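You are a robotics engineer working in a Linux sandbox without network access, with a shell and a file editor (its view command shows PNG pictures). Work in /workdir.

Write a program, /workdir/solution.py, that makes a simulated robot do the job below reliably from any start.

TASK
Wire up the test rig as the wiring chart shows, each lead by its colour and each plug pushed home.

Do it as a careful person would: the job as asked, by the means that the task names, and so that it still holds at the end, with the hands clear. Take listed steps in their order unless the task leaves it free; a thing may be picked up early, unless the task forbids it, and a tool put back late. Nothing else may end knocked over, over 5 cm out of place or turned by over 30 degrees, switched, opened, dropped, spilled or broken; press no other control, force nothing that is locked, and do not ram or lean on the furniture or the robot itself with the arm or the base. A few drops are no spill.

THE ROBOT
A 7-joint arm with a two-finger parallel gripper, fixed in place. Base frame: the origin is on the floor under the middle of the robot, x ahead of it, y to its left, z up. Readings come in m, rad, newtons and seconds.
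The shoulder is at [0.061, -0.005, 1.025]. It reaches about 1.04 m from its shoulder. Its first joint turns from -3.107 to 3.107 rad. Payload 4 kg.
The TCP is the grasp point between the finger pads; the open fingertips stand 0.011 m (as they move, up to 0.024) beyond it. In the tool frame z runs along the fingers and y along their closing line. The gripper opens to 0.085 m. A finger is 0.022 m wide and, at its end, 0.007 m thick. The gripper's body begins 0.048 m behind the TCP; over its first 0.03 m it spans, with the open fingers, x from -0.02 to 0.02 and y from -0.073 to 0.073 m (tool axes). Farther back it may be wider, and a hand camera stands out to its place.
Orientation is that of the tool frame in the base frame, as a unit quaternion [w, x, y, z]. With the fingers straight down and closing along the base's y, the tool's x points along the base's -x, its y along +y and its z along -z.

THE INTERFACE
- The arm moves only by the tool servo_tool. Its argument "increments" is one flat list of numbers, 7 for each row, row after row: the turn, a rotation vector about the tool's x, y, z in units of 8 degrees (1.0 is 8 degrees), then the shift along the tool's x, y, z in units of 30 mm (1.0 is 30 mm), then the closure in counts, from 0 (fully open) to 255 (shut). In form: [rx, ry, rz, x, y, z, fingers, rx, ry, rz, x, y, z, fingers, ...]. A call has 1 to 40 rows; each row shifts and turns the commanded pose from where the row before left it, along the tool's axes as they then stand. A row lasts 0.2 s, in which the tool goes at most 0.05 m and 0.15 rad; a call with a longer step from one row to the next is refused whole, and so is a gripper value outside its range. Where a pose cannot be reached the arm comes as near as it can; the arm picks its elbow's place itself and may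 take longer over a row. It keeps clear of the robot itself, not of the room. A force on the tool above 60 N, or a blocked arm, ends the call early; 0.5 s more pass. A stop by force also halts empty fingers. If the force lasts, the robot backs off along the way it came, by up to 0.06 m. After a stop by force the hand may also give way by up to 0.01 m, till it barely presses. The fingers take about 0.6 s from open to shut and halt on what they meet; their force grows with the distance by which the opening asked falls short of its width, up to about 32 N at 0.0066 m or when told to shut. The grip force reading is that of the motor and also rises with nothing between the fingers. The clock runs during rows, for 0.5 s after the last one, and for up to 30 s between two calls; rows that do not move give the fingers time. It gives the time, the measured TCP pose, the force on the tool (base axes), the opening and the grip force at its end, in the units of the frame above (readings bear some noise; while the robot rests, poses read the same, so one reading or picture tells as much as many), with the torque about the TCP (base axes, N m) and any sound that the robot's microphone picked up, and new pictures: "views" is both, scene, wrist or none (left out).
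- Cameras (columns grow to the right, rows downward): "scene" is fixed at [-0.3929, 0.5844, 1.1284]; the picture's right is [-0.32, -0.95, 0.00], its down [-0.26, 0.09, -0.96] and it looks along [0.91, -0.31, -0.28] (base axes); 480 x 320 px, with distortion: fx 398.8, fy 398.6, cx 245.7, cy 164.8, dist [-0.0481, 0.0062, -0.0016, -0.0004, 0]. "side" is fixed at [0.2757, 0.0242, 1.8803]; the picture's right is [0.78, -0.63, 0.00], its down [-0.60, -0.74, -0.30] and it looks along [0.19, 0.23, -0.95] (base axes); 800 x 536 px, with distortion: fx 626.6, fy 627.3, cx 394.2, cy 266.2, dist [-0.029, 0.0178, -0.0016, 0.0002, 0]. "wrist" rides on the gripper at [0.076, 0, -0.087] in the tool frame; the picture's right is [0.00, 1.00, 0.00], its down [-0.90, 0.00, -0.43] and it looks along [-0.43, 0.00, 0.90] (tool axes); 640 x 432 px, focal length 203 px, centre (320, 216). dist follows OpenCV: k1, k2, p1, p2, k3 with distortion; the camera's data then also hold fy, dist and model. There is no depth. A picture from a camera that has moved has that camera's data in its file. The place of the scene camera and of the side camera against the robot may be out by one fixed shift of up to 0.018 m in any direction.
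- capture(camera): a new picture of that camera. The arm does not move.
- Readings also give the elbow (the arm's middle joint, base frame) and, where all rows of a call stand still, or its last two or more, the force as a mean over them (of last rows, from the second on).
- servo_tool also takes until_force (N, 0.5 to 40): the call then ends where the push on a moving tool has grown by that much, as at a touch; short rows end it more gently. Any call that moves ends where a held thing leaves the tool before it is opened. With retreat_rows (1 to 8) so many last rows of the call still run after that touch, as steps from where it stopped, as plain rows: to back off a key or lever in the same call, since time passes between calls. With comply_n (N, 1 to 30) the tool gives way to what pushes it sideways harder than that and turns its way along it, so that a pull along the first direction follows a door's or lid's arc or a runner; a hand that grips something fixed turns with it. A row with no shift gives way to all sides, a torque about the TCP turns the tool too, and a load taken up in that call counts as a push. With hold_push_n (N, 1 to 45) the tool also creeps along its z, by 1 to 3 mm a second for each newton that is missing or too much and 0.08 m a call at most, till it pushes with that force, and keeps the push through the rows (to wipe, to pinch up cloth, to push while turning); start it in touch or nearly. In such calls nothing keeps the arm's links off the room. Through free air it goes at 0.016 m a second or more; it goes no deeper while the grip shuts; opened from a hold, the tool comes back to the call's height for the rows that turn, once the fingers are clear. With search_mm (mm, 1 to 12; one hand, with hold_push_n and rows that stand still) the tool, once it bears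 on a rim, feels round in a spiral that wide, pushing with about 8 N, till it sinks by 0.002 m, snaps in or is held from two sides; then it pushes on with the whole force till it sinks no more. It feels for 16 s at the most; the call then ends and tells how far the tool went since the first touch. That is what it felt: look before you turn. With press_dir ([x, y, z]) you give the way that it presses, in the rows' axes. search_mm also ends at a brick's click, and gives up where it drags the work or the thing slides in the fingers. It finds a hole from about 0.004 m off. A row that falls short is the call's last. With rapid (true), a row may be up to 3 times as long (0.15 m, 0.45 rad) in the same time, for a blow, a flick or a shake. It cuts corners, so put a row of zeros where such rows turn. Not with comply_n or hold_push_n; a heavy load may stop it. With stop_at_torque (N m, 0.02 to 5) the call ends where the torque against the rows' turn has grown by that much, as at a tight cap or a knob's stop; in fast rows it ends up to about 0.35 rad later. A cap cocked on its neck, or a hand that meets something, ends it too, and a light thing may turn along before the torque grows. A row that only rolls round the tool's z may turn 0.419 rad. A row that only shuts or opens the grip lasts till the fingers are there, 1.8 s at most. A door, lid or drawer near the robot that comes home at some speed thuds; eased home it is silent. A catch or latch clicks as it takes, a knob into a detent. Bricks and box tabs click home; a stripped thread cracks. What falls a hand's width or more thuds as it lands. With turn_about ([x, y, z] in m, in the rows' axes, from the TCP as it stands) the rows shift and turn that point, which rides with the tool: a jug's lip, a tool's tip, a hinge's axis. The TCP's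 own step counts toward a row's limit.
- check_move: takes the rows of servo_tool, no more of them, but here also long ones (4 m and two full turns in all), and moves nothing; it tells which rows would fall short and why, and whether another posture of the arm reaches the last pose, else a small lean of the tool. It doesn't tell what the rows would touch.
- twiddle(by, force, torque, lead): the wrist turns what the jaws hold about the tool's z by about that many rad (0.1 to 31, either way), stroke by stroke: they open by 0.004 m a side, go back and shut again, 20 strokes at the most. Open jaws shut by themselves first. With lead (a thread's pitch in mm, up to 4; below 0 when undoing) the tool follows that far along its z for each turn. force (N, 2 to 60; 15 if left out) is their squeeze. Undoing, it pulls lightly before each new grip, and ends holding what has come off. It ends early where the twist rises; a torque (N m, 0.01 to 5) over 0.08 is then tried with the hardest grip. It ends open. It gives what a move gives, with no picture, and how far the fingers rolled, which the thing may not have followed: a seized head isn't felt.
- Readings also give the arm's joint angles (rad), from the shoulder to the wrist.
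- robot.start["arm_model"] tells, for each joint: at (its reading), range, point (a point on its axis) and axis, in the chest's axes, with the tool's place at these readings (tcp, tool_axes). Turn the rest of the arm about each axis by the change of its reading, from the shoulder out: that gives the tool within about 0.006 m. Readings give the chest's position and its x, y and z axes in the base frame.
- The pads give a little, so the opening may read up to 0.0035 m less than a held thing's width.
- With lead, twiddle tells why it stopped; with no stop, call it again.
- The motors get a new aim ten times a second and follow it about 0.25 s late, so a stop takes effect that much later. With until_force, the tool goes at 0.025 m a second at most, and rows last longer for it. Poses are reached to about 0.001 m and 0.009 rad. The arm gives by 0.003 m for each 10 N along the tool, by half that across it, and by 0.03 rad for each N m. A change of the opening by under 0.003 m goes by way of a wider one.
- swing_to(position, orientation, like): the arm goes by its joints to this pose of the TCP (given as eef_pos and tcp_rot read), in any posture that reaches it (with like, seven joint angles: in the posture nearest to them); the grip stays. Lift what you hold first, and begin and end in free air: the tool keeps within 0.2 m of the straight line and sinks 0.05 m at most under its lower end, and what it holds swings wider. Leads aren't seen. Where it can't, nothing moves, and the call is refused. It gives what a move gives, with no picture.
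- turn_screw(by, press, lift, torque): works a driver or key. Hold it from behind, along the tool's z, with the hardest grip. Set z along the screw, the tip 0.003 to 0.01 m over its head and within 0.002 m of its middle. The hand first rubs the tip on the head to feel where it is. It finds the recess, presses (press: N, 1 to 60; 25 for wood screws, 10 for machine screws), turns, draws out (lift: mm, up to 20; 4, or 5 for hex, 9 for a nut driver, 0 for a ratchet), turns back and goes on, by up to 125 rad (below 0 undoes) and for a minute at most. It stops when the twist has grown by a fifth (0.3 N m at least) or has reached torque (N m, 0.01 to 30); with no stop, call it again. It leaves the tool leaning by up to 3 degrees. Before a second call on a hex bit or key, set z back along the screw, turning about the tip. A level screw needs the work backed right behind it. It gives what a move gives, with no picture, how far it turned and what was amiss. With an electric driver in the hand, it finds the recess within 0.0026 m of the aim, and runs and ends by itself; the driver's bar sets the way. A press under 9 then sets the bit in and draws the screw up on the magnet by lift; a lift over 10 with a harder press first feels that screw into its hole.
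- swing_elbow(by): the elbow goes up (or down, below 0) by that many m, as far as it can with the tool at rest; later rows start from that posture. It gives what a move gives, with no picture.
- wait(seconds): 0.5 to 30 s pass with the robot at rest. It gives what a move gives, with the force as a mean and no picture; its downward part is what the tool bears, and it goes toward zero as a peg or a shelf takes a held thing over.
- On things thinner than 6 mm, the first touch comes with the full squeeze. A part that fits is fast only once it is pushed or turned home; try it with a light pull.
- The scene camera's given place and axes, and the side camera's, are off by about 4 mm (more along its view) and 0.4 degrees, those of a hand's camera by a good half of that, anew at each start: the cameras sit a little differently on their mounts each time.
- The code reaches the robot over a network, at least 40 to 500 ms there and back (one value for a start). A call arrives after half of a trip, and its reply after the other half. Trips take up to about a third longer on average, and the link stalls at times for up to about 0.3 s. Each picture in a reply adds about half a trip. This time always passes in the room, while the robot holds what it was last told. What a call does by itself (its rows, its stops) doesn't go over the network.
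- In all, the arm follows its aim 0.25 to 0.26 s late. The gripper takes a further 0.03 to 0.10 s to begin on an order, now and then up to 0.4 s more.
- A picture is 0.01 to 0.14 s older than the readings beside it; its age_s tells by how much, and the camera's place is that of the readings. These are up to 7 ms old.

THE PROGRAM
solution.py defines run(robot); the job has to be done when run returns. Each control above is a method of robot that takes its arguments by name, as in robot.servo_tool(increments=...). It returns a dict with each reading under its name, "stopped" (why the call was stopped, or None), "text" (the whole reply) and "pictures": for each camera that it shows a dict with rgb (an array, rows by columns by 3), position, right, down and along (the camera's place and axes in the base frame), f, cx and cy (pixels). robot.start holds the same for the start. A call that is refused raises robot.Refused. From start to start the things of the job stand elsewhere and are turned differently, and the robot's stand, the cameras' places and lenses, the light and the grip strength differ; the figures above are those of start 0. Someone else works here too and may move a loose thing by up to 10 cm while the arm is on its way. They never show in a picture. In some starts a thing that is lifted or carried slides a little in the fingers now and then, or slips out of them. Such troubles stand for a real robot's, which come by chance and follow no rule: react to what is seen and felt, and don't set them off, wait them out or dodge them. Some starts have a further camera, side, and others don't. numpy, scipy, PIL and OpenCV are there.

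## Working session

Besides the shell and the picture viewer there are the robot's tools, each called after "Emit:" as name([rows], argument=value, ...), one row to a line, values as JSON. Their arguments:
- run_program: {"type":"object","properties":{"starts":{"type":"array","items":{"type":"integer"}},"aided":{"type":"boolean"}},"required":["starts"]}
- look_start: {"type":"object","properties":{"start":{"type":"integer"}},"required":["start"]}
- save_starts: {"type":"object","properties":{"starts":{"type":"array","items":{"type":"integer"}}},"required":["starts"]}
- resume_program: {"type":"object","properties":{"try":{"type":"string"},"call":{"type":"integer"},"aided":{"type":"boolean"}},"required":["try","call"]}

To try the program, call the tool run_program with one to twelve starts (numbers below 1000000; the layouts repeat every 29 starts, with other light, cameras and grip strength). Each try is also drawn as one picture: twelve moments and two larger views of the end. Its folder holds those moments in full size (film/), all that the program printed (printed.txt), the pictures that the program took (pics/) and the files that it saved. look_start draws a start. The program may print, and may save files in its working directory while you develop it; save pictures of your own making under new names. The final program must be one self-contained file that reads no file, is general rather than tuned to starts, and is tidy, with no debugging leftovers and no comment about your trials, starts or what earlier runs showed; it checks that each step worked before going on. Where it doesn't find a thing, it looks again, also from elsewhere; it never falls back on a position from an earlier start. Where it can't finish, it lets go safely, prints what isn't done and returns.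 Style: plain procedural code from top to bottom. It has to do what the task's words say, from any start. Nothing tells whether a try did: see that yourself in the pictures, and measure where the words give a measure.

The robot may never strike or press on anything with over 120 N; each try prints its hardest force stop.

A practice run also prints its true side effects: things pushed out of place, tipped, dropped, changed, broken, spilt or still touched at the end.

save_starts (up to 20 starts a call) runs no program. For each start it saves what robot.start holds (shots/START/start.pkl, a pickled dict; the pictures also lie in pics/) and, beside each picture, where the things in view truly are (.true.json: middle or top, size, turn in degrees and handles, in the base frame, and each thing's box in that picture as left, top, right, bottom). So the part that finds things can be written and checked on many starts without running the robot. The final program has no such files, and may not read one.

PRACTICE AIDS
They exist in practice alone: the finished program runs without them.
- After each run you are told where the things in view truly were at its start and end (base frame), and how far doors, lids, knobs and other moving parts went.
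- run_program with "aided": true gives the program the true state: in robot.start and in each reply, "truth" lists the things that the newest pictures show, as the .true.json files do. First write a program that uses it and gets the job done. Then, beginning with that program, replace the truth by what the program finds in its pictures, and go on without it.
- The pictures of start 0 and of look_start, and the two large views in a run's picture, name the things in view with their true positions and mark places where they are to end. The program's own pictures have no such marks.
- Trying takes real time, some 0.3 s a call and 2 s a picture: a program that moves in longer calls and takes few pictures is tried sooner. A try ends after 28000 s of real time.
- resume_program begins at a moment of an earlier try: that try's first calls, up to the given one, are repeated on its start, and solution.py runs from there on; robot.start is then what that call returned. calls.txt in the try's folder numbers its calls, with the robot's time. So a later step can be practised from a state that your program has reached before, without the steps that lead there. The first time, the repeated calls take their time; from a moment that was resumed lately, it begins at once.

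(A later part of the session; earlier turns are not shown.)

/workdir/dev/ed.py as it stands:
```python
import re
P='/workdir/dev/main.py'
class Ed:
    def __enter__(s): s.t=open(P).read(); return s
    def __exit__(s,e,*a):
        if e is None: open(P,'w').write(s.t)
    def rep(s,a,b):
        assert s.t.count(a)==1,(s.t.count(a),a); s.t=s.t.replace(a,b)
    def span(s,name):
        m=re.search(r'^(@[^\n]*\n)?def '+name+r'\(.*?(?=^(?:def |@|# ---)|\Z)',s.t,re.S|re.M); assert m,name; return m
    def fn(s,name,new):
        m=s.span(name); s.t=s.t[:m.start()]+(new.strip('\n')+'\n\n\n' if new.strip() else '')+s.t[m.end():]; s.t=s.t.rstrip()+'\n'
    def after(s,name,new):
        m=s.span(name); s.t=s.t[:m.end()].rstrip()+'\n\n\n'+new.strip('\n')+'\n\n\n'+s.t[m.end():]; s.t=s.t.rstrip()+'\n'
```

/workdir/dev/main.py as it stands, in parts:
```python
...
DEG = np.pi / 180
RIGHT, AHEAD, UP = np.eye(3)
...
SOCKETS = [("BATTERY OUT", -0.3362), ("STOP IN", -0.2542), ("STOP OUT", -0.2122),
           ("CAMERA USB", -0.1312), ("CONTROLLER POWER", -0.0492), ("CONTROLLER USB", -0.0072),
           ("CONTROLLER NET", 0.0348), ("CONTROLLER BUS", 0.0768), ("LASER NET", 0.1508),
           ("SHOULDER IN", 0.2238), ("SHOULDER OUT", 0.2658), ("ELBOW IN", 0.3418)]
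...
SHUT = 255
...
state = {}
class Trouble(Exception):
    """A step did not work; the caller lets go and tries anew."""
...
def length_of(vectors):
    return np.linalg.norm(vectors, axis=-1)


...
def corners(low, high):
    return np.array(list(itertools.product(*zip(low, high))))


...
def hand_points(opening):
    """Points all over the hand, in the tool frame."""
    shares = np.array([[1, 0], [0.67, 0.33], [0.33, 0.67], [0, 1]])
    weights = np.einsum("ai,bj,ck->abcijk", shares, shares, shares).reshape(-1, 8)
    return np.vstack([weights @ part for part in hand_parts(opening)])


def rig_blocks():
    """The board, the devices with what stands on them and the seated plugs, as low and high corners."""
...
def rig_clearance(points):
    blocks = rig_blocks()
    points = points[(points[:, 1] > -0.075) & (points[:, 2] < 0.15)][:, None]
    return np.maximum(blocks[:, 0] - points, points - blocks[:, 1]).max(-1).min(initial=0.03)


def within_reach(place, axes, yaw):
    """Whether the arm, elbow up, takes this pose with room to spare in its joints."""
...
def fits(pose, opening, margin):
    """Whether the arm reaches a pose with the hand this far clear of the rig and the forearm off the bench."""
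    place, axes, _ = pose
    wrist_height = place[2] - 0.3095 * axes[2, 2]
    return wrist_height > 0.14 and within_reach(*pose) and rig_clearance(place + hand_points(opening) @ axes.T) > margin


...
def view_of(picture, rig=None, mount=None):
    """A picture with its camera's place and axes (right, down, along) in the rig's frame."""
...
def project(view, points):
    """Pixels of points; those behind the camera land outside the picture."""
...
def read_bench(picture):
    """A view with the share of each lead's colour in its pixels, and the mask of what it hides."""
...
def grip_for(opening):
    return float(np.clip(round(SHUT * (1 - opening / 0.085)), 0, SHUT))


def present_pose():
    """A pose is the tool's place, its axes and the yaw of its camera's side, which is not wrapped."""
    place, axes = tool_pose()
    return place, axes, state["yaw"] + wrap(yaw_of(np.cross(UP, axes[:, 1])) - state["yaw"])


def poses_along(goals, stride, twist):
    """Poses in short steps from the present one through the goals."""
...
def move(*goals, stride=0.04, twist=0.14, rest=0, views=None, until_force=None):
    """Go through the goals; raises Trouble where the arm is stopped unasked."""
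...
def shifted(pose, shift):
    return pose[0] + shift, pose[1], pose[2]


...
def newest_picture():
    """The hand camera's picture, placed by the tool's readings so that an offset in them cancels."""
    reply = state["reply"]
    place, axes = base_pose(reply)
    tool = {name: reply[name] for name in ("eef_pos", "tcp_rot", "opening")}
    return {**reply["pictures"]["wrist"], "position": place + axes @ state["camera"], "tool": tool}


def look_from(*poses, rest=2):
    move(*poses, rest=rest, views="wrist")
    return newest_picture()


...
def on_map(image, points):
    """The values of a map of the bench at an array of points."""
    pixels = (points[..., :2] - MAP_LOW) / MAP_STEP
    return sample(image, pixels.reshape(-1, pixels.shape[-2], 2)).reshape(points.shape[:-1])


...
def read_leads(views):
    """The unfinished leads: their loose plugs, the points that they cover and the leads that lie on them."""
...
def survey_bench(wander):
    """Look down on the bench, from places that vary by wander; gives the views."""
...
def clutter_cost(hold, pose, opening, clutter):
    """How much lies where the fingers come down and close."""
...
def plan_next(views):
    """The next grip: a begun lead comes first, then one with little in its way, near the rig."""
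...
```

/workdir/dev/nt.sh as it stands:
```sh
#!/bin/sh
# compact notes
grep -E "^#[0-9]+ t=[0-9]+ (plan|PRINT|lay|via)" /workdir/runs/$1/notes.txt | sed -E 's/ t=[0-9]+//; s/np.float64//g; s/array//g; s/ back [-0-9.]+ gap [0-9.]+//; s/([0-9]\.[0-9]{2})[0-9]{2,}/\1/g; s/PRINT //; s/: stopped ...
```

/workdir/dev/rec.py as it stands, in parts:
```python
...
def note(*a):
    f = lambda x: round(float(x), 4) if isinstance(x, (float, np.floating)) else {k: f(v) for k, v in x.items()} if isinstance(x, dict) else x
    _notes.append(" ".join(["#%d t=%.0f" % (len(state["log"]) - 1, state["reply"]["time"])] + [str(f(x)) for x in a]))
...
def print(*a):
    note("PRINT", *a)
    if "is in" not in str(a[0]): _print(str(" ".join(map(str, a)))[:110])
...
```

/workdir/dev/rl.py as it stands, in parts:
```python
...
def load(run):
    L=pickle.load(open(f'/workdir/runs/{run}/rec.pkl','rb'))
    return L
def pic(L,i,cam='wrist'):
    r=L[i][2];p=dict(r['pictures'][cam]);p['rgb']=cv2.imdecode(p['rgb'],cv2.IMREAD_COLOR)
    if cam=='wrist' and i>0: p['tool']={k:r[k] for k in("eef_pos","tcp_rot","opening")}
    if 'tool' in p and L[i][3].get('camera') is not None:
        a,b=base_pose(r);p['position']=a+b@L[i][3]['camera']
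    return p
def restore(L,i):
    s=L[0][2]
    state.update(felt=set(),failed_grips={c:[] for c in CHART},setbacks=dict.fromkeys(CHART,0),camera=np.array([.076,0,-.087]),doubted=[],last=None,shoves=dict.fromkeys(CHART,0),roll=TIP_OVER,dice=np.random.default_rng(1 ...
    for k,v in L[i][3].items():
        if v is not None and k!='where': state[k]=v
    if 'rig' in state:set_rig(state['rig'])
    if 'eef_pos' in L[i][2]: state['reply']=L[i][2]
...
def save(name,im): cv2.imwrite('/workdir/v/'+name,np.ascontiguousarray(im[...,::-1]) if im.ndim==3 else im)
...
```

View /workdir/v/a.png

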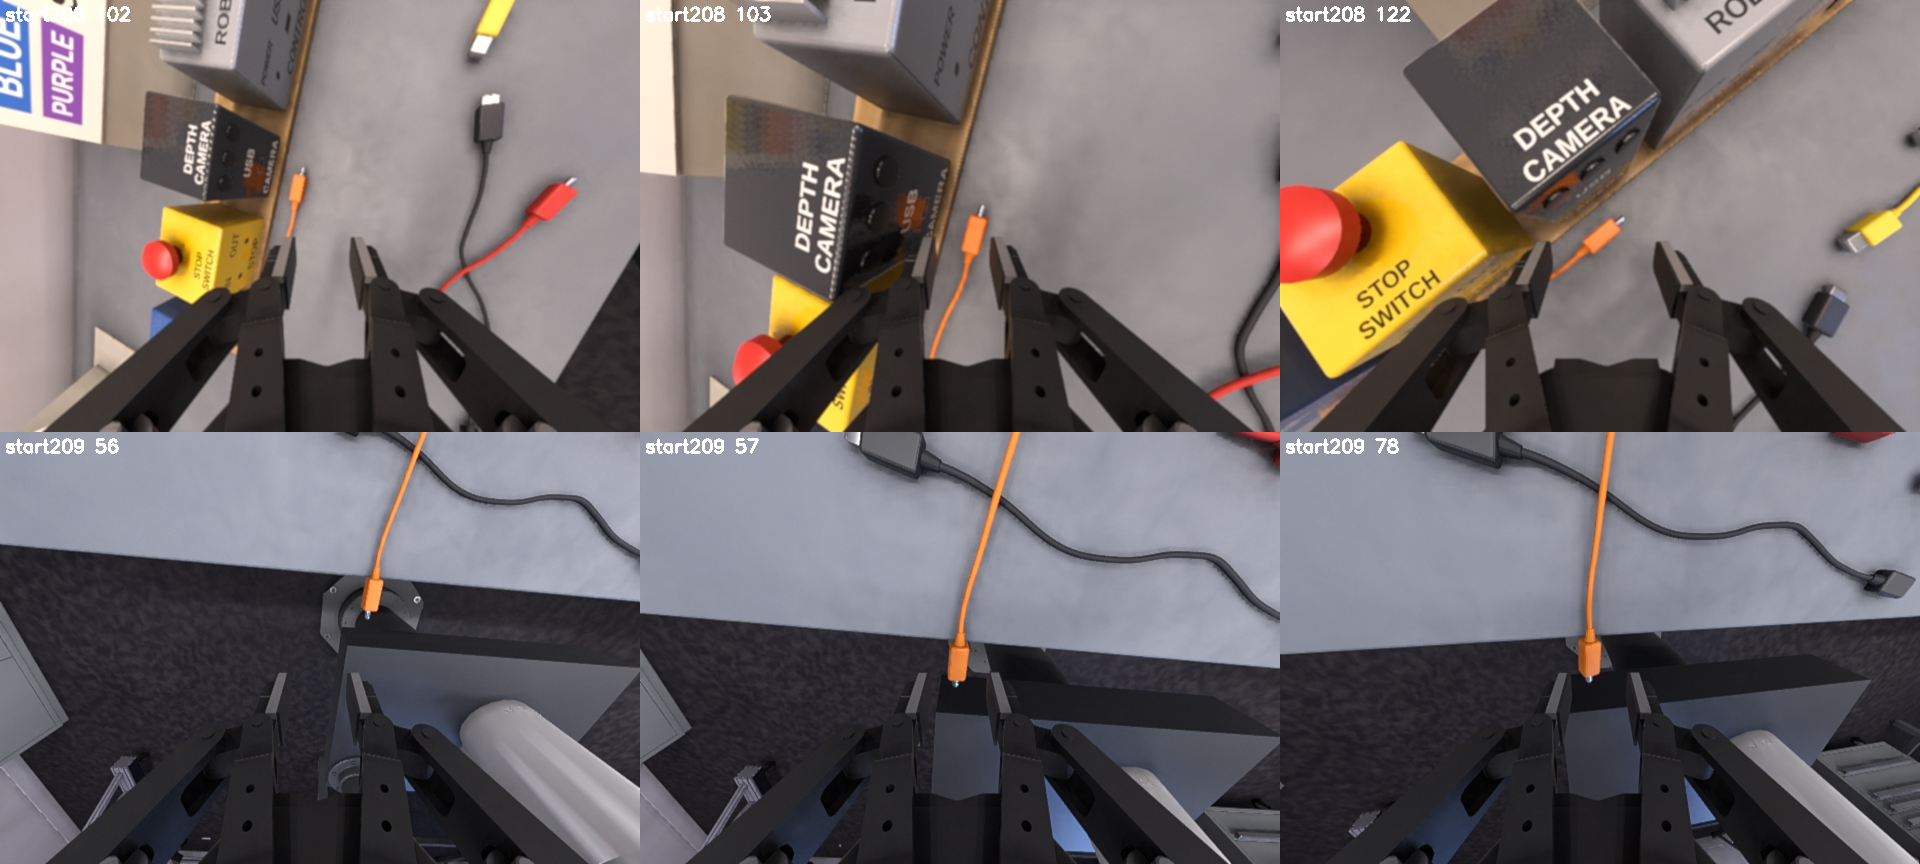

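```bash
cd /workdir; cat > dev/g1.py <<'E'
import glob,re,sys,collections
rows=[]
for f in sorted(sum([glob.glob(f'/workdir/runs/{p}*/notes.txt') for p in sys.argv[1:]],[])):
    L=open(f).read().split('\n');cur=None;meas=''
    for l in L:
        if ' measure ' in l: meas=l
        if ' plan ' in l:
            cur=dict(run=f.split('/')[-2],line=l,out='ok',raised='raised True' in meas and 'tow 0.0 ' in l,meas=meas);rows.append(cur)
            for k in('flip','tilt','roll','swivel','back','gap','lift','tow'):
                m=re.search(k+r' (-?[\d.]+)',l);cur[k]=float(m.group(1)) if m else 0
        elif ' leads ' in l: cur=None
        elif cur and 'PRINT' in l and 'is in' not in l and 'All twelve' not in l: cur['out']=re.sub(r'.*(lead: |plug )','',l.split('PRINT')[1])[:28]
for key in('roll','swivel','flip','back','lift','gap','raised','tow'):
    print(key)
    d=collections.defaultdict(collections.Counter)
    for r in rows: d[(abs(r[key]) if key not in('tow','back') else r[key]>0 if key=='tow' else r[key])][r['out']]+=1
    for k in sorted(d): print('  ',k,dict(d[k]))
for r in rows:
    if r['raised']: print(r['run'],r['out'],r['meas'][:150])
E
python3 dev/g1.py 013 014 015
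```

```text
roll
   0 {'ok': 325, ' black lead in hand: the lea': 2, ' purple lead in hand: the le': 3, 'lies on its narrow side; tip': 40, ' blue lead in hand: the fing': 4, 'in CONTROLLER BUS has come l': 1, 'did not go in; taking a new ': 4, 'in CONTROLLER USB has come o': 2, 'does not go home': 1, ' Not done: CAMERA USB, CONTR': 1, 'in SHOULDER OUT has come loo': 1, ' no lead in hand: it found n': 1, ' Not done: CONTROLLER USB, E': 1, 'in STOP IN has come out': 1, 'the lead is caught: stopped ': 4, 'the fingers did not close on': 2, 'the fingers bear on somethin': 1}
   9.0 {'ok': 1, 'the fingers did not close on': 1}
   17.0 {'in CAMERA USB has come out': 1, 'ok': 2, 'the fingers did not close on': 3}
swivel
   0 {'ok': 300, ' black lead in hand: the lea': 2, ' purple lead in hand: the le': 3, 'lies on its narrow side; tip': 36, ' blue lead in hand: the fing': 4, 'in CONTROLLER BUS has come l': 1, 'did not go in; taking a new ': 2, 'in CONTROLLER USB has come o': 2, 'does not go home': 1, ' Not done: CAMERA USB, CONTR': 1, 'in SHOULDER OUT has come loo': 1, ' no lead in hand: it found n': 1, ' Not done: CONTROLLER USB, E': 1, 'in STOP IN has come out': 1, 'the lead is caught: stopped ': 3, 'the fingers did not close on': 1, 'the fingers bear on somethin': 1}
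   10.0 {'ok': 15, 'lies on its narrow side; tip': 3, 'did not go in; taking a new ': 2, 'the fingers did not close on': 2, 'the lead is caught: stopped ': 1}
   20.0 {'ok': 13, 'in CAMERA USB has come out': 1, 'lies on its narrow side; tip': 1, 'the fingers did not close on': 2}
   46.0 {'the fingers did not close on': 1}
flip
   0 {'ok': 316, ' black lead in hand: the lea': 2, ' purple lead in hand: the le': 2, 'lies on its narrow side; tip': 39, ' blue lead in hand: the fing': 3, 'in CONTROLLER BUS has come l': 1, 'did not go in; taking a new ': 4, 'in CONTROLLER USB has come o': 2, 'does not go home': 1, 'in CAMERA USB has come out': 1, ' Not done: CAMERA USB, CONTR': 1, 'in SHOULDER OUT has come loo': 1, ' no lead in hand: it found n': 1, ' Not done: CONTROLLER USB, E': 1, 'the lead is caught: stopped ': 4, 'the fingers did not close on': 3, 'the fingers bear on somethin': 1}
   180.0 {'ok': 12, ' blue lead in hand: the fing': 1, ' purple lead in hand: the le': 1, 'in STOP IN has come out': 1, 'lies on its narrow side; tip': 1, 'the fingers did not close on': 3}
back
   0.0 {'ok': 303, ' black lead in hand: the lea': 2, ' purple lead in hand: the le': 3, 'lies on its narrow side; tip': 33, ' blue lead in hand: the fing': 4, 'in CONTROLLER BUS has come l': 1, 'did not go in; taking a new ': 4, 'in CONTROLLER USB has come o': 2, 'does not go home': 1, ' Not done: CAMERA USB, CONTR': 1, 'in SHOULDER OUT has come loo': 1, ' no lead in hand: it found n': 1, ' Not done: CONTROLLER USB, E': 1, 'in STOP IN has come out': 1, 'the lead is caught: stopped ': 4, 'the fingers did not close on': 2, 'the fingers bear on somethin': 1}
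   4.0 {'ok': 24, 'lies on its narrow side; tip': 7, 'in CAMERA USB has come out': 1, 'the fingers did not close on': 1}
   10.0 {'the fingers did not close on': 3, 'ok': 1}
lift
   1.5 {'ok': 267, ' black lead in hand: the lea': 2, ' blue lead in hand: the fing': 4, 'lies on its narrow side; tip': 27, 'in CONTROLLER BUS has come l': 1, 'in CONTROLLER USB has come o': 2, 'does not go home': 1, 'in CAMERA USB has come out': 1, ' Not done: CAMERA USB, CONTR': 1, ' purple lead in hand: the le': 1, 'in SHOULDER OUT has come loo': 1, ' no lead in hand: it found n': 1, ' Not done: CONTROLLER USB, E': 1, 'in STOP IN has come out': 1, 'the lead is caught: stopped ': 4, 'did not go in; taking a new ': 1, 'the fingers did not close on': 6}
   5.5 {'ok': 61, ' purple lead in hand: the le': 2, 'lies on its narrow side; tip': 13, 'did not go in; taking a new ': 3, 'the fingers bear on somethin': 1}
gap
   4.0 {'ok': 8, 'in CAMERA USB has come out': 1, 'lies on its narrow side; tip': 1, ' no lead in hand: it found n': 1, 'the fingers did not close on': 1}
   7.0 {'ok': 320, ' black lead in hand: the lea': 2, ' purple lead in hand: the le': 3, 'lies on its narrow side; tip': 39, ' blue lead in hand: the fing': 4, 'in CONTROLLER BUS has come l': 1, 'did not go in; taking a new ': 4, 'in CONTROLLER USB has come o': 2, 'does not go home': 1, ' Not done: CAMERA USB, CONTR': 1, 'in SHOULDER OUT has come loo': 1, ' Not done: CONTROLLER USB, E': 1, 'in STOP IN has come out': 1, 'the lead is caught: stopped ': 4, 'the fingers did not close on': 5, 'the fingers bear on somethin': 1}
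raised
   0 {'ok': 314, ' black lead in hand: the lea': 2, 'lies on its narrow side; tip': 29, 'did not go in; taking a new ': 4, 'in CONTROLLER USB has come o': 2, 'does not go home': 1, 'in CAMERA USB has come out': 1, ' Not done: CAMERA USB, CONTR': 1, ' purple lead in hand: the le': 2, 'in SHOULDER OUT has come loo': 1, 'the lead is caught: stopped ': 3, 'the fingers did not close on': 4, 'the fingers bear on somethin': 1}
   1 {' purple lead in hand: the le': 1, 'ok': 14, 'lies on its narrow side; tip': 11, ' blue lead in hand: the fing': 4, 'in CONTROLLER BUS has come l': 1, ' no lead in hand: it found n': 1, ' Not done: CONTROLLER USB, E': 1, 'in STOP IN has come out': 1, 'the lead is caught: stopped ': 1, 'the fingers did not close on': 2}
tow
   False {'ok': 318, ' black lead in hand: the lea': 1, ' purple lead in hand: the le': 2, 'lies on its narrow side; tip': 40, ' blue lead in hand: the fing': 4, 'in CONTROLLER BUS has come l': 1, 'did not go in; taking a new ': 4, 'in CONTROLLER USB has come o': 2, 'does not go home': 1, 'in CAMERA USB has come out': 1, ' Not done: CAMERA USB, CONTR': 1, ' no lead in hand: it found n': 1, ' Not done: CONTROLLER USB, E': 1, 'in STOP IN has come out': 1, 'the lead is caught: stopped ': 3, 'the fingers did not close on': 6, 'the fingers bear on somethin': 1}
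   True {'ok': 10, ' black lead in hand: the lea': 1, ' purple lead in hand: the le': 1, 'in SHOULDER OUT has come loo': 1, 'the lead is caught: stopped ': 1}
014_start117  purple lead in hand: the le #169 t=482 measure purple [ 0.101 -0.179  0.007] 0.0171 free [ 0.116 -0.007  2.512 -3.736  5.541 -0.037] 0.0027 raised True
014_start117 ok #216 t=615 measure purple [ 0.167 -0.18   0.008] 0.0566 free [ 0.992  0.085  6.248 -4.347 -7.338 -0.073] 0.0 raised True
014_start117 lies on its narrow side; tip #375 t=1082 measure blue [ 0.202 -0.239  0.007] 0.0249 free [ 0.046  0.17   2.519 -0.746  5.665 -0.654] 0.0128 raised True
014_start117  blue lead in hand: the fing #483 t=1436 measure blue [ 0.215 -0.109  0.007] 0.0767 free [ 0.388  0.249  5.42  -9.688  6.815 -0.06 ] 0.0199 raised True
014_start117  blue lead in hand: the fing #504 t=1500 measure blue [ 0.215 -0.109  0.007] 0.0686 free [ 0.598  0.194  5.885 -8.784  8.892  0.497] 0.0181 raised True
014_start117  blue lead in hand: the fing #527 t=1566 measure blue [ 0.215 -0.109  0.007] 0.0768 free [  0.537   0.302   6.193 -10.028   7.805   0.133] 0.0222 raised True
014_start117  blue lead in hand: the fing #547 t=1628 measure blue [ 0.216 -0.107  0.007] 0.08 free [-0.541 -0.554  5.465 29.225 18.476 -1.512] 0.0071 raised True
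014_start117 ok #567 t=1690 measure blue [ 0.215 -0.109  0.01 ] 0.0537 free [ 0.516  0.367  2.623 -2.398  9.189 -1.049] 0.0269 raised True
014_start117 ok #584 t=1747 measure blue [ 0.379 -0.235  0.007] 0.029 free [ 0.083  0.021  2.77  -2.111  6.418 -0.653] 0.0095 raised True
014_start117 ok #601 t=1796 measure blue [ 0.374 -0.239  0.007] 0.0362 free [ 0.108  0.237  3.788 -1.11  10.878 -0.916] 0.0086 raised True
014_start117 ok #619 t=1845 measure blue [ 0.379 -0.241  0.007] 0.0601 free [-0.107  0.173  3.712 -0.96  14.899 -1.396] 0.0091 raised True
014_start117 ok #636 t=1891 measure blue [ 0.147 -0.107  0.008] 0.0519 free [ 0.34   0.066  5.433 -1.309  7.768  0.515] 0.0041 raised True
014_start117 lies on its narrow side; tip #669 t=1977 measure blue [ 0.268 -0.193  0.007] 0.0329 free [-0.159  0.071  2.962 -1.878  8.28  -0.747] 0.0128 raised True
014_start117 lies on its narrow side; tip #690 t=2038 measure blue [ 0.201 -0.247  0.007] 0.0371 free [-0.115  0.178  3.069 -2.089  9.389 -0.783] 0.0165 raised True
014_start117 lies on its narrow side; tip #710 t=2104 measure blue [ 0.194 -0.234  0.007] 0.0417 free [ 0.019  0.291  3.383  0.07   9.713 -0.972] 0.0167 raised True
014_start117 lies on its narrow side; tip #730 t=2164 measure blue [ 0.208 -0.229  0.007] 0.0326 free [-0.082  0.109  2.494 -0.586  5.001 -0.279] 0.0088 raised True
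014_start117 lies on its narrow side; tip #749 t=2224 measure blue [ 0.238 -0.156  0.007] 0.0365 free [-0.037  0.075  3.244 -1.202  9.388 -0.6  ] 0.0136 raised True
014_start117 lies on its narrow side; tip #767 t=2281 measure blue [ 0.208 -0.246  0.007] 0.0399 free [ 0.104  0.138  3.956 -2.48   8.474 -0.67 ] 0.0122 raised True
014_start117 in CONTROLLER BUS has come l #786 t=2341 measure blue [ 0.238 -0.138  0.007] 0.0607 free [ 0.303  0.194  4.49  -9.163  7.306  0.176] 0.0195 raised True
014_start121 ok #163 t=462 measure red [-0.01  -0.148  0.007] 0.0095 free [-0.53  -0.084  2.305  2.304  8.156  0.233] 0.0015 raised True
014_start121 ok #365 t=982 measure yellow [ 0.127 -0.049  0.007] 0.0291 free [-0.363  0.03   4.523 -2.075  6.876  0.048] 0.0013 raised True
014_start126 ok #321 t=953 measure purple [ 0.262 -0.076  0.007] 0.1353 free [-0.387  0.046  2.764 -0.27  10.06  -1.855] 0.1219 raised True
014_start126 lies on its narrow side; tip #416 t=1290 measure purple [ 0.386 -0.114  0.007] 0.0193 free [ 0.043  0.078  2.741 -0.475  3.873 -0.458] 0.0119 raised True
014_start126  no lead in hand: it found n #767 t=2450 measure purple [ 0.349 -0.209  0.007] 0.0177 free [ 0.181  0.1    2.64  -1.287  2.892 -0.364] 0.0114 raised True
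014_start126  Not done: CONTROLLER USB, E #877 t=2842 measure purple [ 0.324 -0.219  0.007] 0.0152 free [-0.109  0.057  2.542 -1.077  1.785 -0.294] 0.011 raised True
014_start139 ok #189 t=517 measure red [-0.016 -0.128  0.007] 0.0275 free [ 0.019 -0.012  3.102 -5.004  7.155 -0.213] 0.0142 raised True
014_start139 in STOP IN has come out #339 t=911 measure red [-0.246 -0.125  0.007] 0.1288 free [ -0.182   0.085   2.016 -10.19  -19.113   1.06 ] 0.1157 raised True
015_start207 ok #265 t=670 measure red [-0.22  -0.265  0.007] 0.0037 free [ 0.089 -0.064  1.574 -4.497  6.678 -0.378] 0.0 raised True
015_start207 lies on its narrow side; tip #315 t=792 measure black [ 0.017 -0.199  0.006] 0.1634 free [ 0.254 -0.758  4.694  4.405  6.786 -4.066] 0.1495 raised True
015_start207 lies on its narrow side; tip #332 t=840 measure black [ 0.035 -0.189  0.006] 0.1372 free [ 0.516 -0.237  4.824  0.688  0.438  0.319] 0.1129 raised True
015_start207 lies on its narrow side; tip #438 t=1145 measure black [ 0.01  -0.256  0.006] 0.1613 free [ 0.212 -0.337  4.502  2.719  0.066 -0.532] 0.1334 raised True
015_start207 the lead is caught: stopped  #705 t=1877 measure black [-0.118 -0.214  0.006] 0.3307 free [-0.576  3.297 19.368 -4.822 13.922 -0.711] 0.2918 raised True
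015_start208 the fingers did not close on #103 t=278 measure orange [-0.147 -0.03   0.007] 0.0074 free [ 0.536 -0.974  3.317  2.625 -1.007 -0.775] 0.0074 raised True
015_start208 the fingers did not close on #145 t=400 measure orange [-0.149 -0.018  0.007] 0.0057 free [ 0.002 -0.02   2.958 -1.463 -7.83  -0.334] 0.0034 raised True
015_start210 ok #19 t=61 measure orange [-0.104 -0.086  0.007] 0.0111 free [0.095 0.    1.811 4.811 3.383 0.14 ] 0.004 raised True
015_start210 ok #89 t=221 measure red [-0.116 -0.192  0.007] 0.0023 free [ 0.134  0.07   2.701 -3.685  0.761 -0.08 ] 0.0008 raised True
015_start211 ok #204 t=558 measure orange [-0.061 -0.09   0.007] 0.0068 free [ 0.094 -0.03   1.864  2.458  4.431  0.123] 0.0053 raised True
```

```bash
cd /workdir; sh dev/nt.sh 015_start209 40; cat dev/fin.py | head -40; cd dev; python3 fin.py 015_start209:14,53,98
```

```text
#19 plan orange 4 [-0.152 -0.086 0.007] yaw -107 tow 0.0 tilt 24 lift 5.5 cost 3.039 SHOVE for orange
#23 lay at (([-0.28 , -0.265, 0.007]), (0.05), 0.0) cost 9.26 22
#36 plan orange 2 [-0.449 -0.019 0.007] yaw 13 tow 0.0 tilt 24 lift 5.5 cost 2.86 DIRECT
#57 plan orange 4 [-0.252 -0.334 0.007] yaw -180 tow 0.0 flip 180 tilt 36 swivel -46 lift 1.5 cost 15.97 STAGE
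#63 trouble with the orange lead: the fingers did not close on the lead alone
#78 plan orange 4 [-0.241 -0.334 0.007] yaw -183 tow 0.0 flip 180 tilt 13 roll -9 lift 1.5 cost 20.42 STAGE
#82 trouble with the orange lead: the fingers did not close on the lead alone
#96 plan orange 4 [-0.239 -0.296 0.002] yaw -180 tow 0.037 flip 180 lift 1.5 cost 13.65 STAGE
#101 lay at (([-0.06 , -0.13 , 0.002]), 0.0, 0.0) cost 3.24 1
#113 plan orange 4 [-0. -0.173 0.007] yaw -102 tow 0.0 tilt 24 lift 1.5 cost 0.01 DIRECT
#135 plan red 0 [-0.393 -0.155 0.007] yaw 84 tow 0.0 tilt 24 lift 1.5 cost 0.0 DIRECT
#157 plan red 1 [-0.114 -0.189 0.007] yaw -104 tow 0.0 tilt 24 lift 1.5 cost 0.73 DIRECT
#179 plan black 3 [-0.295 -0.211 0.006] yaw 76 tow 0.0 tilt 24 lift 1.5 cost 0.0 DIRECT
#201 trouble with the black lead r5
#215 plan black 5 [ 0.016 -0.28 0.006] yaw -136 tow 0.0 tilt 24 lift 1.5 cost 0.26 DIRECT
#239 plan blue 7 [ 0.174 -0.14 0.007] yaw 76 tow 0.0 tilt 24 lift 5.5 cost 4.57 SHOVE for yellow
#244 lay at (([ 0.12 , -0.25 , 0.007]), (0.34), 0.0) cost 2.79 3
#257 plan yellow 6 [ 0.052 -0.172 0.007] yaw 92 tow 0.0 tilt 24 lift 1.5 cost 0.0 DIRECT
#281 plan yellow 8 [ 0.275 -0.16 0.007] yaw -97 tow 0.0 tilt 24 lift 1.5 cost 0.0 DIRECT
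#304 plan purple 11 [ 0.336 -0.196 0.007] yaw -87 tow 0.0 tilt 24 lift 1.5 cost 0.0 DIRECT
#330 plan purple 10 [ 0.129 -0.205 0.007] yaw 109 tow 0.0 tilt 24 lift 1.5 cost 0.49 DIRECT
#352 plan blue 9 [ 0.438 -0.218 0.007] yaw -87 tow 0.0 tilt 24 lift 1.5 cost 0.0 DIRECT
#376 plan blue 7 [ 0.085 -0.263 0.007] yaw 125 tow 0.0 tilt 24 swivel -10 lift 1.5 cost 1.88 DIRECT
#404 All twelve plugs are home.
from rl import *
def omap(L,idx,h=0.008):
    restore(L,idx[0]);state['seated']=set()
    views=[read_bench(pic(L,j)) for j in idx]
    for v in views: v['hidden']=v['hand']
    maps,seen=bench_map(views,lambda v:{k:v['rgb'][...,k] for k in range(3)},h)
    im=np.stack([maps[k] for k in range(3)],-1).astype('u1')
    return np.ascontiguousarray(im[::-1][90:440,200:1200])
def overviews(L):
    I=[j for j in pics(L) if 'survey_bench' in L[j][3]['where']]
    return [I[k:k+3] for k in range(0,len(I),3)]
if __name__=='__main__':
    tiles=[]
    for a in sys.argv[1:]:
        run,_,ks=a.partition(':');L=load(run);O=overviews(L)
        for k in (ks.split(',') if ks else ['-1']):
            k=int(k);o=O[k] if k<0 else [x for x in O if x[0]<=k][-1]
            im=cv2.resize(omap(L,o),None,fx=.8,fy=.8,interpolation=cv2.INTER_AREA)
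            cv2.putText(im,f'{run} #{o[0]}',(2,272),0,.5,(255,255,255));tiles.append(im)
    if len(tiles)%2:tiles.append(tiles[0]*0)
    save('a.png',np.vstack([np.hstack(tiles[k:k+2]) for k in range(0,len(tiles),2)]))
```

View /workdir/v/a.png

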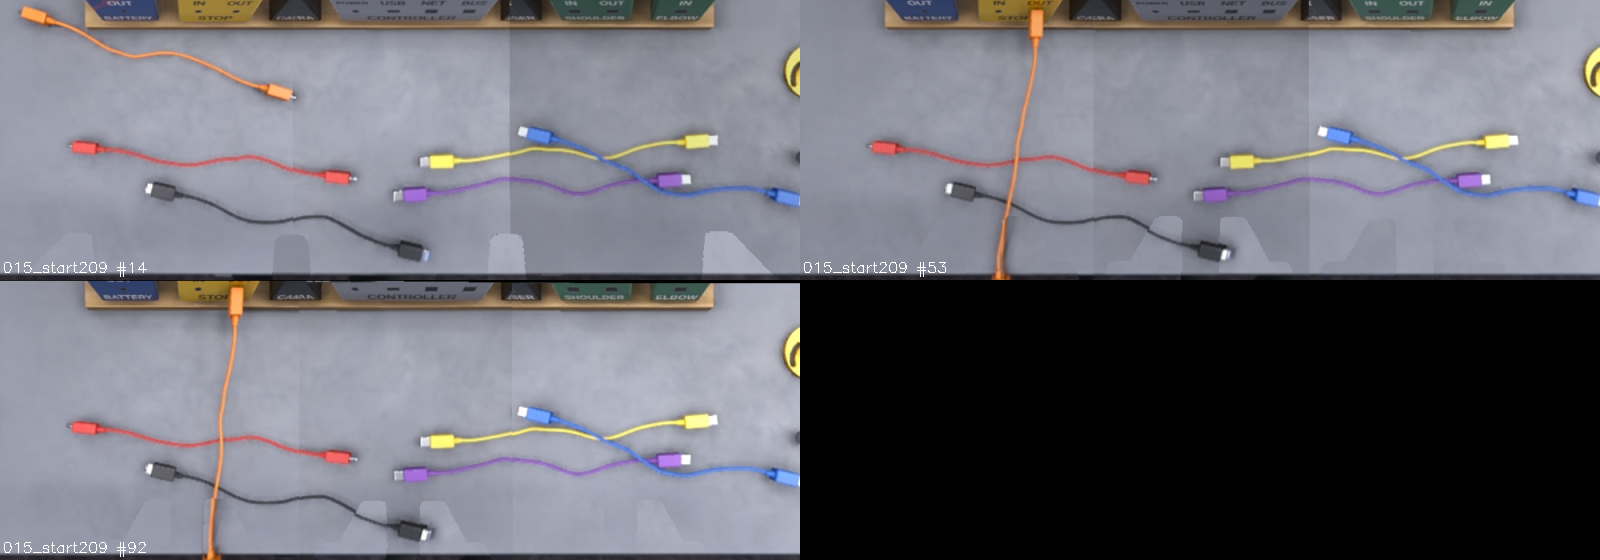

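```bash
cd /workdir/dev; cat > q2.py <<'E'
from rl import *
import itertools
L=load('015_start208')
ims=[]
def wire(im,v,lo,hi,col):
    c=corners(lo,hi);p=project(v,c)*2+.5
    for i,j in itertools.combinations(range(8),2):
        if (c[i]!=c[j]).sum()==1 and np.abs(p[[i,j]]).max()<5000: cv2.line(im,tuple(p[i].round().astype(int).tolist()),tuple(p[j].round().astype(int).tolist()),col,1,cv2.LINE_AA)
for i in (3,4,102,122):
    restore(L,103);v=view_of(pic(L,i));im=cv2.resize(v['rgb'],None,fx=2,fy=2)
    for b in rig_blocks()[:9]: wire(im,v,b[0],b[1],(0,255,0))
    wire(im,v,(-.233-.02,.015,.08),(-.233+.02,.055,.11),(0,255,255))
    ims.append(cv2.resize(im,None,fx=.75,fy=.75,interpolation=cv2.INTER_AREA))
save('a.png',np.vstack([np.hstack(ims[:2]),np.hstack(ims[2:])]))
E
python3 q2.py
```

```text
(no output)
```

View /workdir/v/a.png

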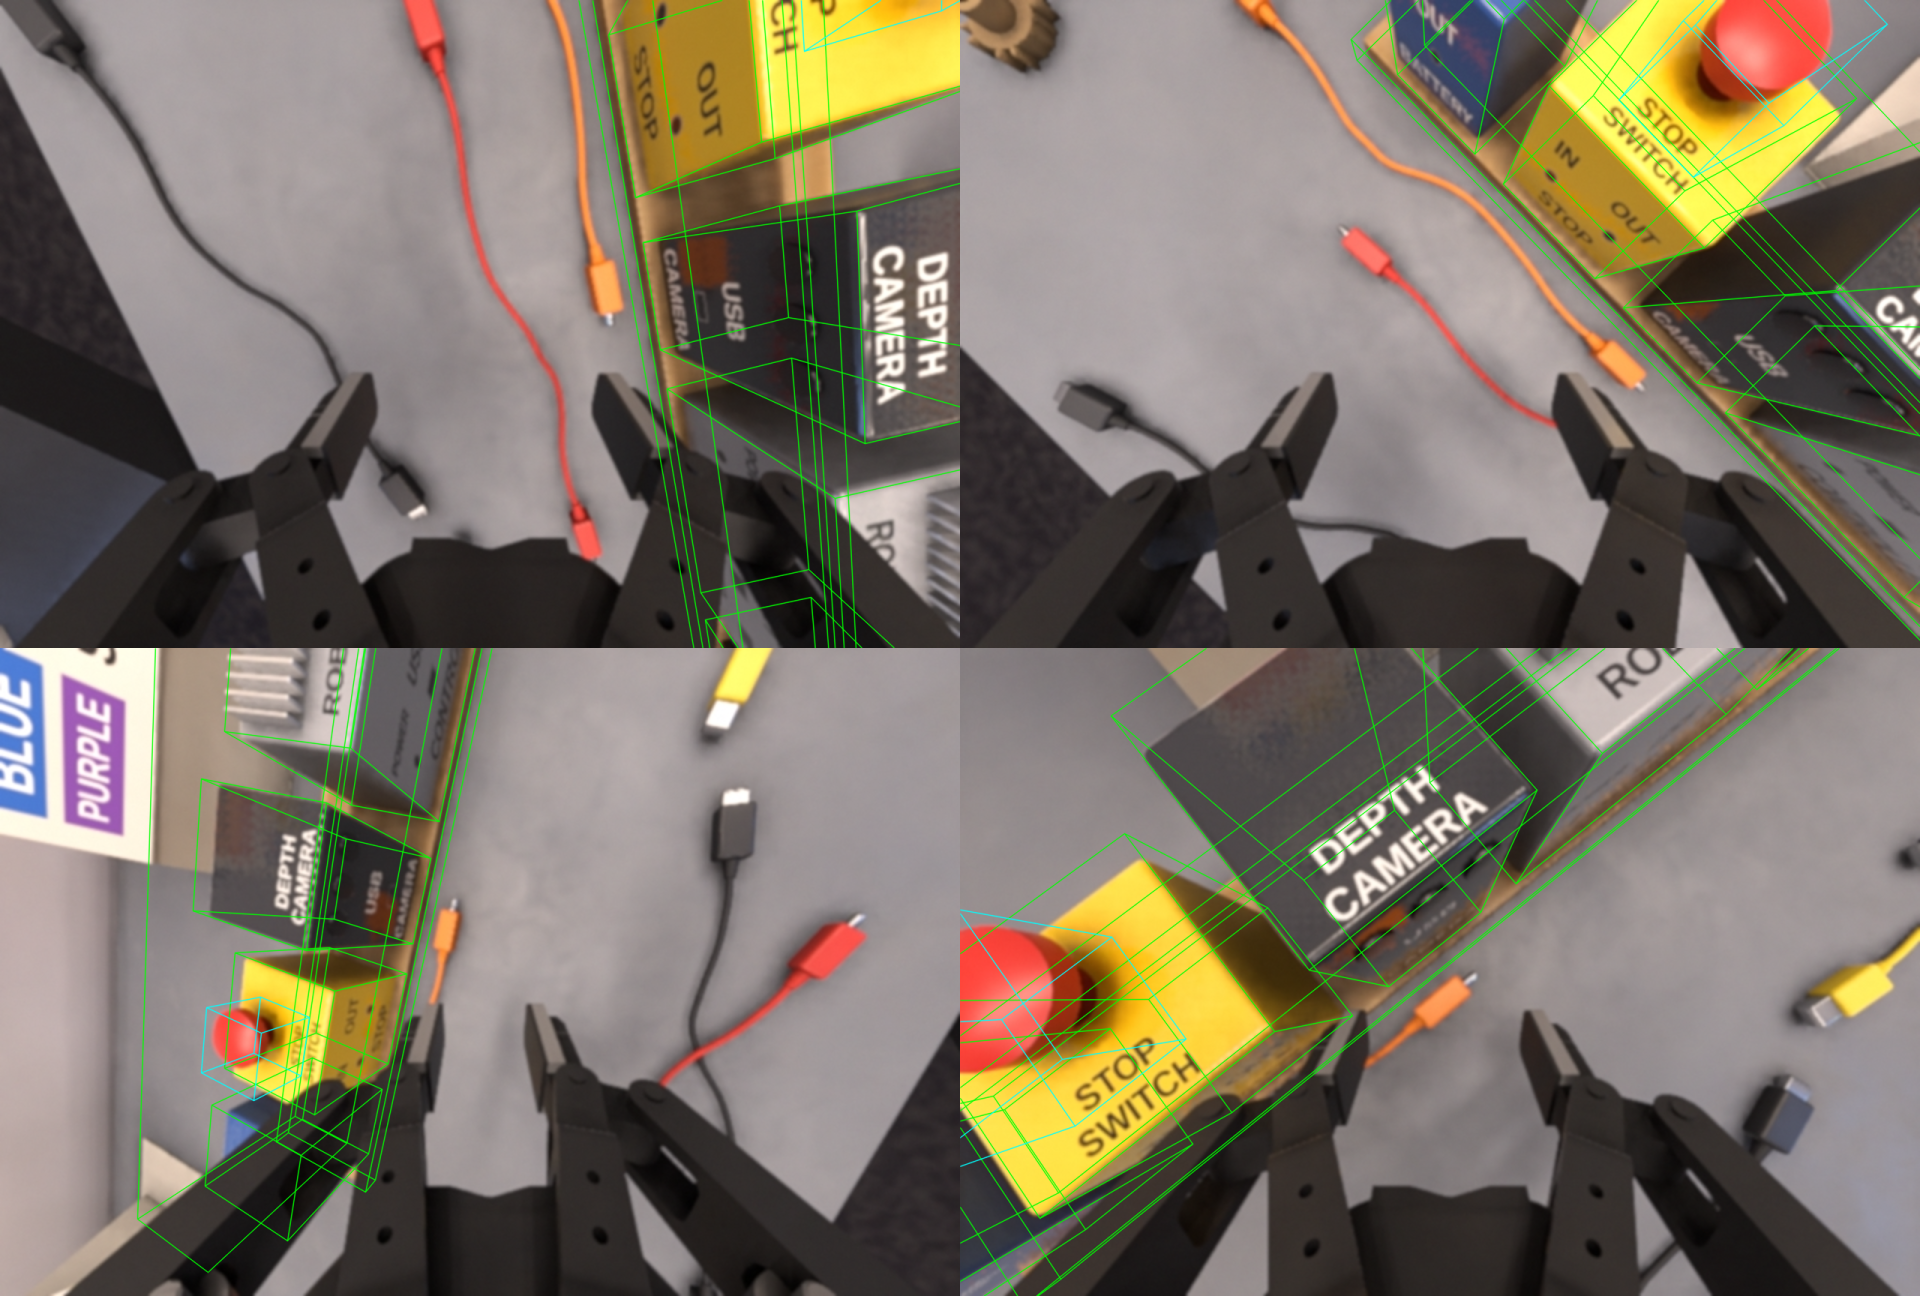

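```bash
cd /workdir/dev; cat > /tmp/e.py <<'E'
from ed import Ed
with Ed() as e:
    e.fn('rig_clearance','''
def clearance(pose, opening):
    """How far the hand keeps from the rig at a pose, counted up to 3 cm."""
    blocks, points = rig_blocks(), pose[0] + hand_points(round(opening, 3)) @ pose[1].T
    points = points[(points[:, 1] > -0.075) & (points[:, 2] < 0.15)][:, None]
    return np.maximum(blocks[:, 0] - points, points - blocks[:, 1]).max(-1).min(initial=0.03)
''')
    e.rep('''    place, axes, _ = pose
    wrist_height = place[2] - 0.3095 * axes[2, 2]
    return wrist_height > 0.14 and within_reach(*pose) and rig_clearance(place + hand_points(opening) @ axes.T) > margin
''','''    place, axes, _ = pose
    return place[2] - WRIST * axes[2, 2] > 0.14 and within_reach(*pose) and clearance(pose, opening) > margin
''')
    e.rep('wrist = place - 0.3095 * axes[:, 2] - state["shoulder"]','wrist = place - WRIST * axes[:, 2] - state["shoulder"]')
    e.rep('''    along = (span ** 2 + 0.42 ** 2 - 0.314 ** 2) / (2 * span)''','''    along = (span ** 2 + UPPER_ARM ** 2 - FOREARM ** 2) / (2 * span)''')
    e.rep('np.sqrt(0.42 ** 2 - along ** 2)','np.sqrt(UPPER_ARM ** 2 - along ** 2)')
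    e.rep('axes[:, 2] / 0.314, -1, 1))','axes[:, 2] / FOREARM, -1, 1))')
    e.rep('''CARRY_HEIGHT, HOVER = 0.068, 0.03
''','''UPPER_ARM, FOREARM, WRIST = 0.42, 0.314, 0.3095  # the last from the wrist's centre to the TCP
CARRY_HEIGHT, HOVER = 0.068, 0.03
CLOSE = 0.008  # nearer to the rig than this, the hand feels its way
''')
    e.fn('route','''
def hand_span():
    """The opening that the fingers have or are about to take, whichever is wider."""
    return max(state["reply"]["opening"], 0.085 * (1 - state["grip"] / SHUT))


def route(goal):
    """Goals that lead to this one: straight if reach and rig allow, else turning first, last or higher up."""
    start = present_pose()
    room = min(CLOSE, clearance(start, hand_span()), clearance(goal, hand_span())) - 0.002
    ways = [[goal], [(goal[0], *start[1:]), goal], [(start[0], *goal[1:]), goal]]
    ways += [[shifted(pose, UP * rise) for pose in [start] + way] + [goal] for rise in (0.05, 0.11) for way in ways]
    return min(ways, key=lambda way: sum((not within_reach(*pose)) + 2 * (clearance(pose, hand_span()) < room)
                                         for pose in poses_along(way, 0.02, 0.15)))
''')
    e.after('move','''
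def approach(*goals, **options):
    """Go through the goals; where that leads close by the rig, slowly enough to stop at a touch."""
    close = any(clearance(pose, hand_span()) < CLOSE for pose in poses_along(goals, 0.01, 0.1))
    note("approach close") if close else None
    if move(*goals, until_force=8 if close else None, **options)["stopped"]:
        raise Trouble("the hand touched the rig")
''')
    e.rep('''    move(*poses, rest=rest, views="wrist")
    return newest_picture()''','''    approach(*poses, rest=rest, views="wrist")
    return newest_picture()''')
    e.rep('''            clearance = rig_clearance(pose[0] + hand_points(opening) @ pose[1].T)
            if clearance < 0.0015:
                continue
            cost += max(0.005 - clearance, 0) * 500 + clutter_cost(hold, pose, opening, clutter)
''','''            room = clearance(pose, opening)
            if room < 0.002:
                continue
            cost += max(0.006 - room, 0) * 600 + clutter_cost(hold, pose, opening, clutter)
''')
    e.rep('''            cost = style["cost"] + hold["tow"] * 40
''','''            cost = style["cost"] + hold["tow"] * 40 + 20 * (hold["place"][1] < BENCH_EDGE - 0.005)
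''')
    e.rep('''BENCH_HEIGHT = 0.74  # a first guess; the sockets give the true one
''','''BENCH_HEIGHT = 0.74  # a first guess; the sockets give the true one
BENCH_EDGE = -0.31
''')
    e.rep('(0,) if on_cord else (0, 4, 10, -8)','(0,) if on_cord else (0, 4, -8)')
    e.rep('abs(roll) / 4 +','abs(roll) / 3 +')
    e.rep('''    state["grip"] = grip_for(plan["opening"] + 0.008)
    above = shifted(plan["pose"], UP * HOVER)
''','''    above = shifted(plan["pose"], UP * HOVER)
    state["grip"] = grip_for(plan["opening"] + 0.008 * fits(above, plan["opening"] + 0.008, CLOSE))
''')
    e.rep('if fits(pose, 0.04, 0.008)), shifted(above, UP * 0.06))','if fits(pose, 0.04, 0.015)), shifted(above, UP * 0.06))')
    e.rep('''        views.append(read_bench(look_from(shifted(above, UP * 0.05), above)))''','''        views.append(read_bench(look_from(*route(shifted(above, UP * 0.05)), above)))''')
    e.rep('''    if abs(pose[2] - state["yaw"]) > 25 * DEG:
        move(shifted(present_pose(), UP * 0.07))
        move(*route(shifted(above, UP * 0.07)))
    move(above, stride=0.02, rest=2)
''','''    if abs(pose[2] - state["yaw"]) > 25 * DEG:
        approach(shifted(present_pose(), UP * 0.07))
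        approach(*route(shifted(above, UP * 0.07)))
    approach(*route(above), stride=0.02, rest=2)
''')
    e.rep('''    raised = free["place"][2] > max(width, height) / 2 + 0.0015 and free["misfit"] < flat["misfit"]
''','''    raised = free["place"][2] > max(width, height) / 2 + 0.0015 and free["misfit"] < 0.7 * flat["misfit"] - 0.005
''')
    # crossing over a lead that lies on this one
    e.rep('''    """Maps of the harm that a lead does by lying there, above all in the wanted one's way, and by snagging."""''',
          '''    """Maps of the harm that a lead does by lying there, by snagging there and by being carried over it.

    Lying harms most in the wanted lead's way. Carried over a lead that lies on it, it winds round that one.
    """''')
    e.rep('''    snags = lying.copy()
''','''    snags, winding = lying.copy(), np.zeros_like(lying)
''')
    e.rep('''        snags += loop * (0 if other in leads else 2) + taken * 2
    return {"colour": colour, "lying": lying, "snags": snags, "soon": colour == wanted}''','''        snags += loop * (0 if other in leads else 2) + taken * 2
        winding += taken * 4 * (other in leads[colour]["under"])
    return {"colour": colour, "lying": lying, "snags": snags, "winding": winding, "soon": colour == wanted}''')
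    e.rep('''        cost += length_of(drawn - far_end) * (10 + on_map(harm["snags"], drawn) / 0.014)
''','''        cost += length_of(drawn - far_end) * (10 + on_map(harm["snags"], drawn) / 0.014)
        cost += length_of(goal - end) / 15 * on_map(harm["winding"], held) / 0.014
''')
    e.after('survey_bench','''
def find_leads(wander):
    """Survey the bench, again from other places while a plug is missing; gives the best views and their leads."""
    surveys = []
    while len(surveys) < 3 and all(missing for missing, _, _ in surveys):
        views = survey_bench(wander or bool(surveys))
        leads = read_leads(views)
        missing = len(SOCKETS) - len(state["seated"]) - sum(len(lead["plugs"]) for lead in leads.values())
        note("missing", missing) if missing else None
        surveys.append((missing, views, leads))
    return min(surveys, key=lambda survey: survey[0])[1:]
''')
    e.rep('''def plan_next(views):''','''def plan_next(views, leads):''')
    e.rep('''    leads = read_leads(views)
    obstacles =''','''    obstacles =''')
    e.rep('''            views = survey_bench(wander=troubled)
            plan = plan_next(views)
''','''            views, leads = find_leads(wander=troubled)
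            plan = plan_next(views, leads)
''')
    e.rep('''    move(*route(shifted(pose, UP * 0.08 - AHEAD * 0.02)), shifted(pose, UP * HOVER), rest=2)
''','''    approach(*route(shifted(pose, UP * 0.08 - AHEAD * 0.02)))
    approach(shifted(pose, UP * HOVER), rest=2)
''')
E
python3 - <<'E'
import sys;sys.path.insert(0,'/workdir/dev');exec(open('/tmp/e.py').read())
E
grep -n "rig_clearance\|0\.3095" main.py; grep -n "plan_next\|rig_clearance" k5.py res.py rl.py; cat k5.py res.py
```

```text
55:UPPER_ARM, FOREARM, WRIST = 0.42, 0.314, 0.3095  # the last from the wrist's centre to the TCP
k5.py:11:        t=time.time();plan=plan_next(views);print(run,o[0],state['last'],plan and plan['shove'],show(plan),'%.1fs'%(time.time()-t))
"""offline planner check: run:idx ..."""
from fin import *
import time
M.note=lambda *a:print('  ',*a) if a[0]=='plugging' else None
T=[]
for a in sys.argv[1:]:
    run,_,ks=a.partition(':');L=load(run);O=overviews(L)
    for k in ks.split(','):
        o=[x for x in O if x[0]<=int(k)][-1]
        im=omap(L,o);restore(L,o[-1]);views=[read_bench(pic(L,j)) for j in o]
        t=time.time();plan=plan_next(views);print(run,o[0],state['last'],plan and plan['shove'],show(plan),'%.1fs'%(time.time()-t))
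        f=lambda p:(int(p[0]*1000+500),int(30-p[1]*1000))
        for l in read_leads(views).values():
            for p in l['points']: cv2.circle(im,f(p),1,(0,255,255),-1)
        if plan:
            h=plan['hold'];cv2.circle(im,f(h['place']),14,(255,255,255),1)
            if plan['shove'] or not plan['direct']:
                p,ax,_=plan['pose'];held={'place':ax.T@(h['place']-p),'axes':ax.T@h['axes']}
                t=time.time();spot,turn,roll=choose_laying(plan,held,clutter_maps(views,h['colour'],plan['plug']),(0.,))
                cv2.arrowedLine(im,f(h['place']),f(spot),(255,255,255),1,tipLength=.05)
                fe=drag(plan['harm'],h['place'][None,:2],h['far_end'][None],spot[None,:2],(LEAD_LENGTH-h['tow'],)*2)[1][0];cv2.line(im,f(spot),f(fe),(0,255,0),1)
            elif h['anchor'] is None:
                g=socket_place(h['socket'])[:2]-(0,.06);fe=drag(plan['harm'],h['place'][None,:2],h['far_end'][None],g[None],(LEAD_LENGTH,CORD_LENGTH))[1][0];cv2.line(im,f(g),f(fe),(255,0,255),1)
        im=cv2.resize(im,None,fx=.55,fy=.55,interpolation=cv2.INTER_AREA);cv2.putText(im,f'{run[4:]} #{o[0]} for {state["last"]}',(2,186),0,.45,(255,255,255));T.append(im)
while len(T)%3:T.append(T[0]*0)
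save('a.png',np.vstack([np.hstack(T[k:k+3]) for k in range(0,len(T),3)]))
"""usage: res.py run call [exp.py] -> solution.py that resumes with the recorded state"""
import sys,pickle,base64
from rl import *
run,call=sys.argv[1],int(sys.argv[2]);L=load(run)
off=L[0][3].get('offset',0)
snap={k:v for k,v in L[call-off+1][3].items() if k!='where' and v is not None}
snap['base_shoulder']=L[0][3]['base_shoulder'] if 'base_shoulder' in L[0][3] else np.array(L[0][2]["chest position"])+(L[0][2]['arm_model']["point"][0][0],0,0)
src=open('main.py').read()
src+='''

import pickle as _p, base64 as _b
def _resume(robot):
    state.update(fresh_state(robot, np.zeros(3), np.zeros(3)) if "fresh_state" in globals() else dict(robot=robot, reply=robot.start, dice=np.random.default_rng(1)))
    state.update(_p.loads(_b.b64decode(%r)))
    set_rig(state["rig"])
    state["log"][0][3].update(offset=%d, base_shoulder=state["base_shoulder"])
''' % (base64.b64encode(pickle.dumps(snap)),call)
src+=open(sys.argv[3]).read() if len(sys.argv)>3 else 'def experiment():\n    wire_up()\n'
src+='''
def run(robot):
    _resume(robot)
    experiment()
'''
open('../solution.py','w').write(src+open('rec.py').read())
```

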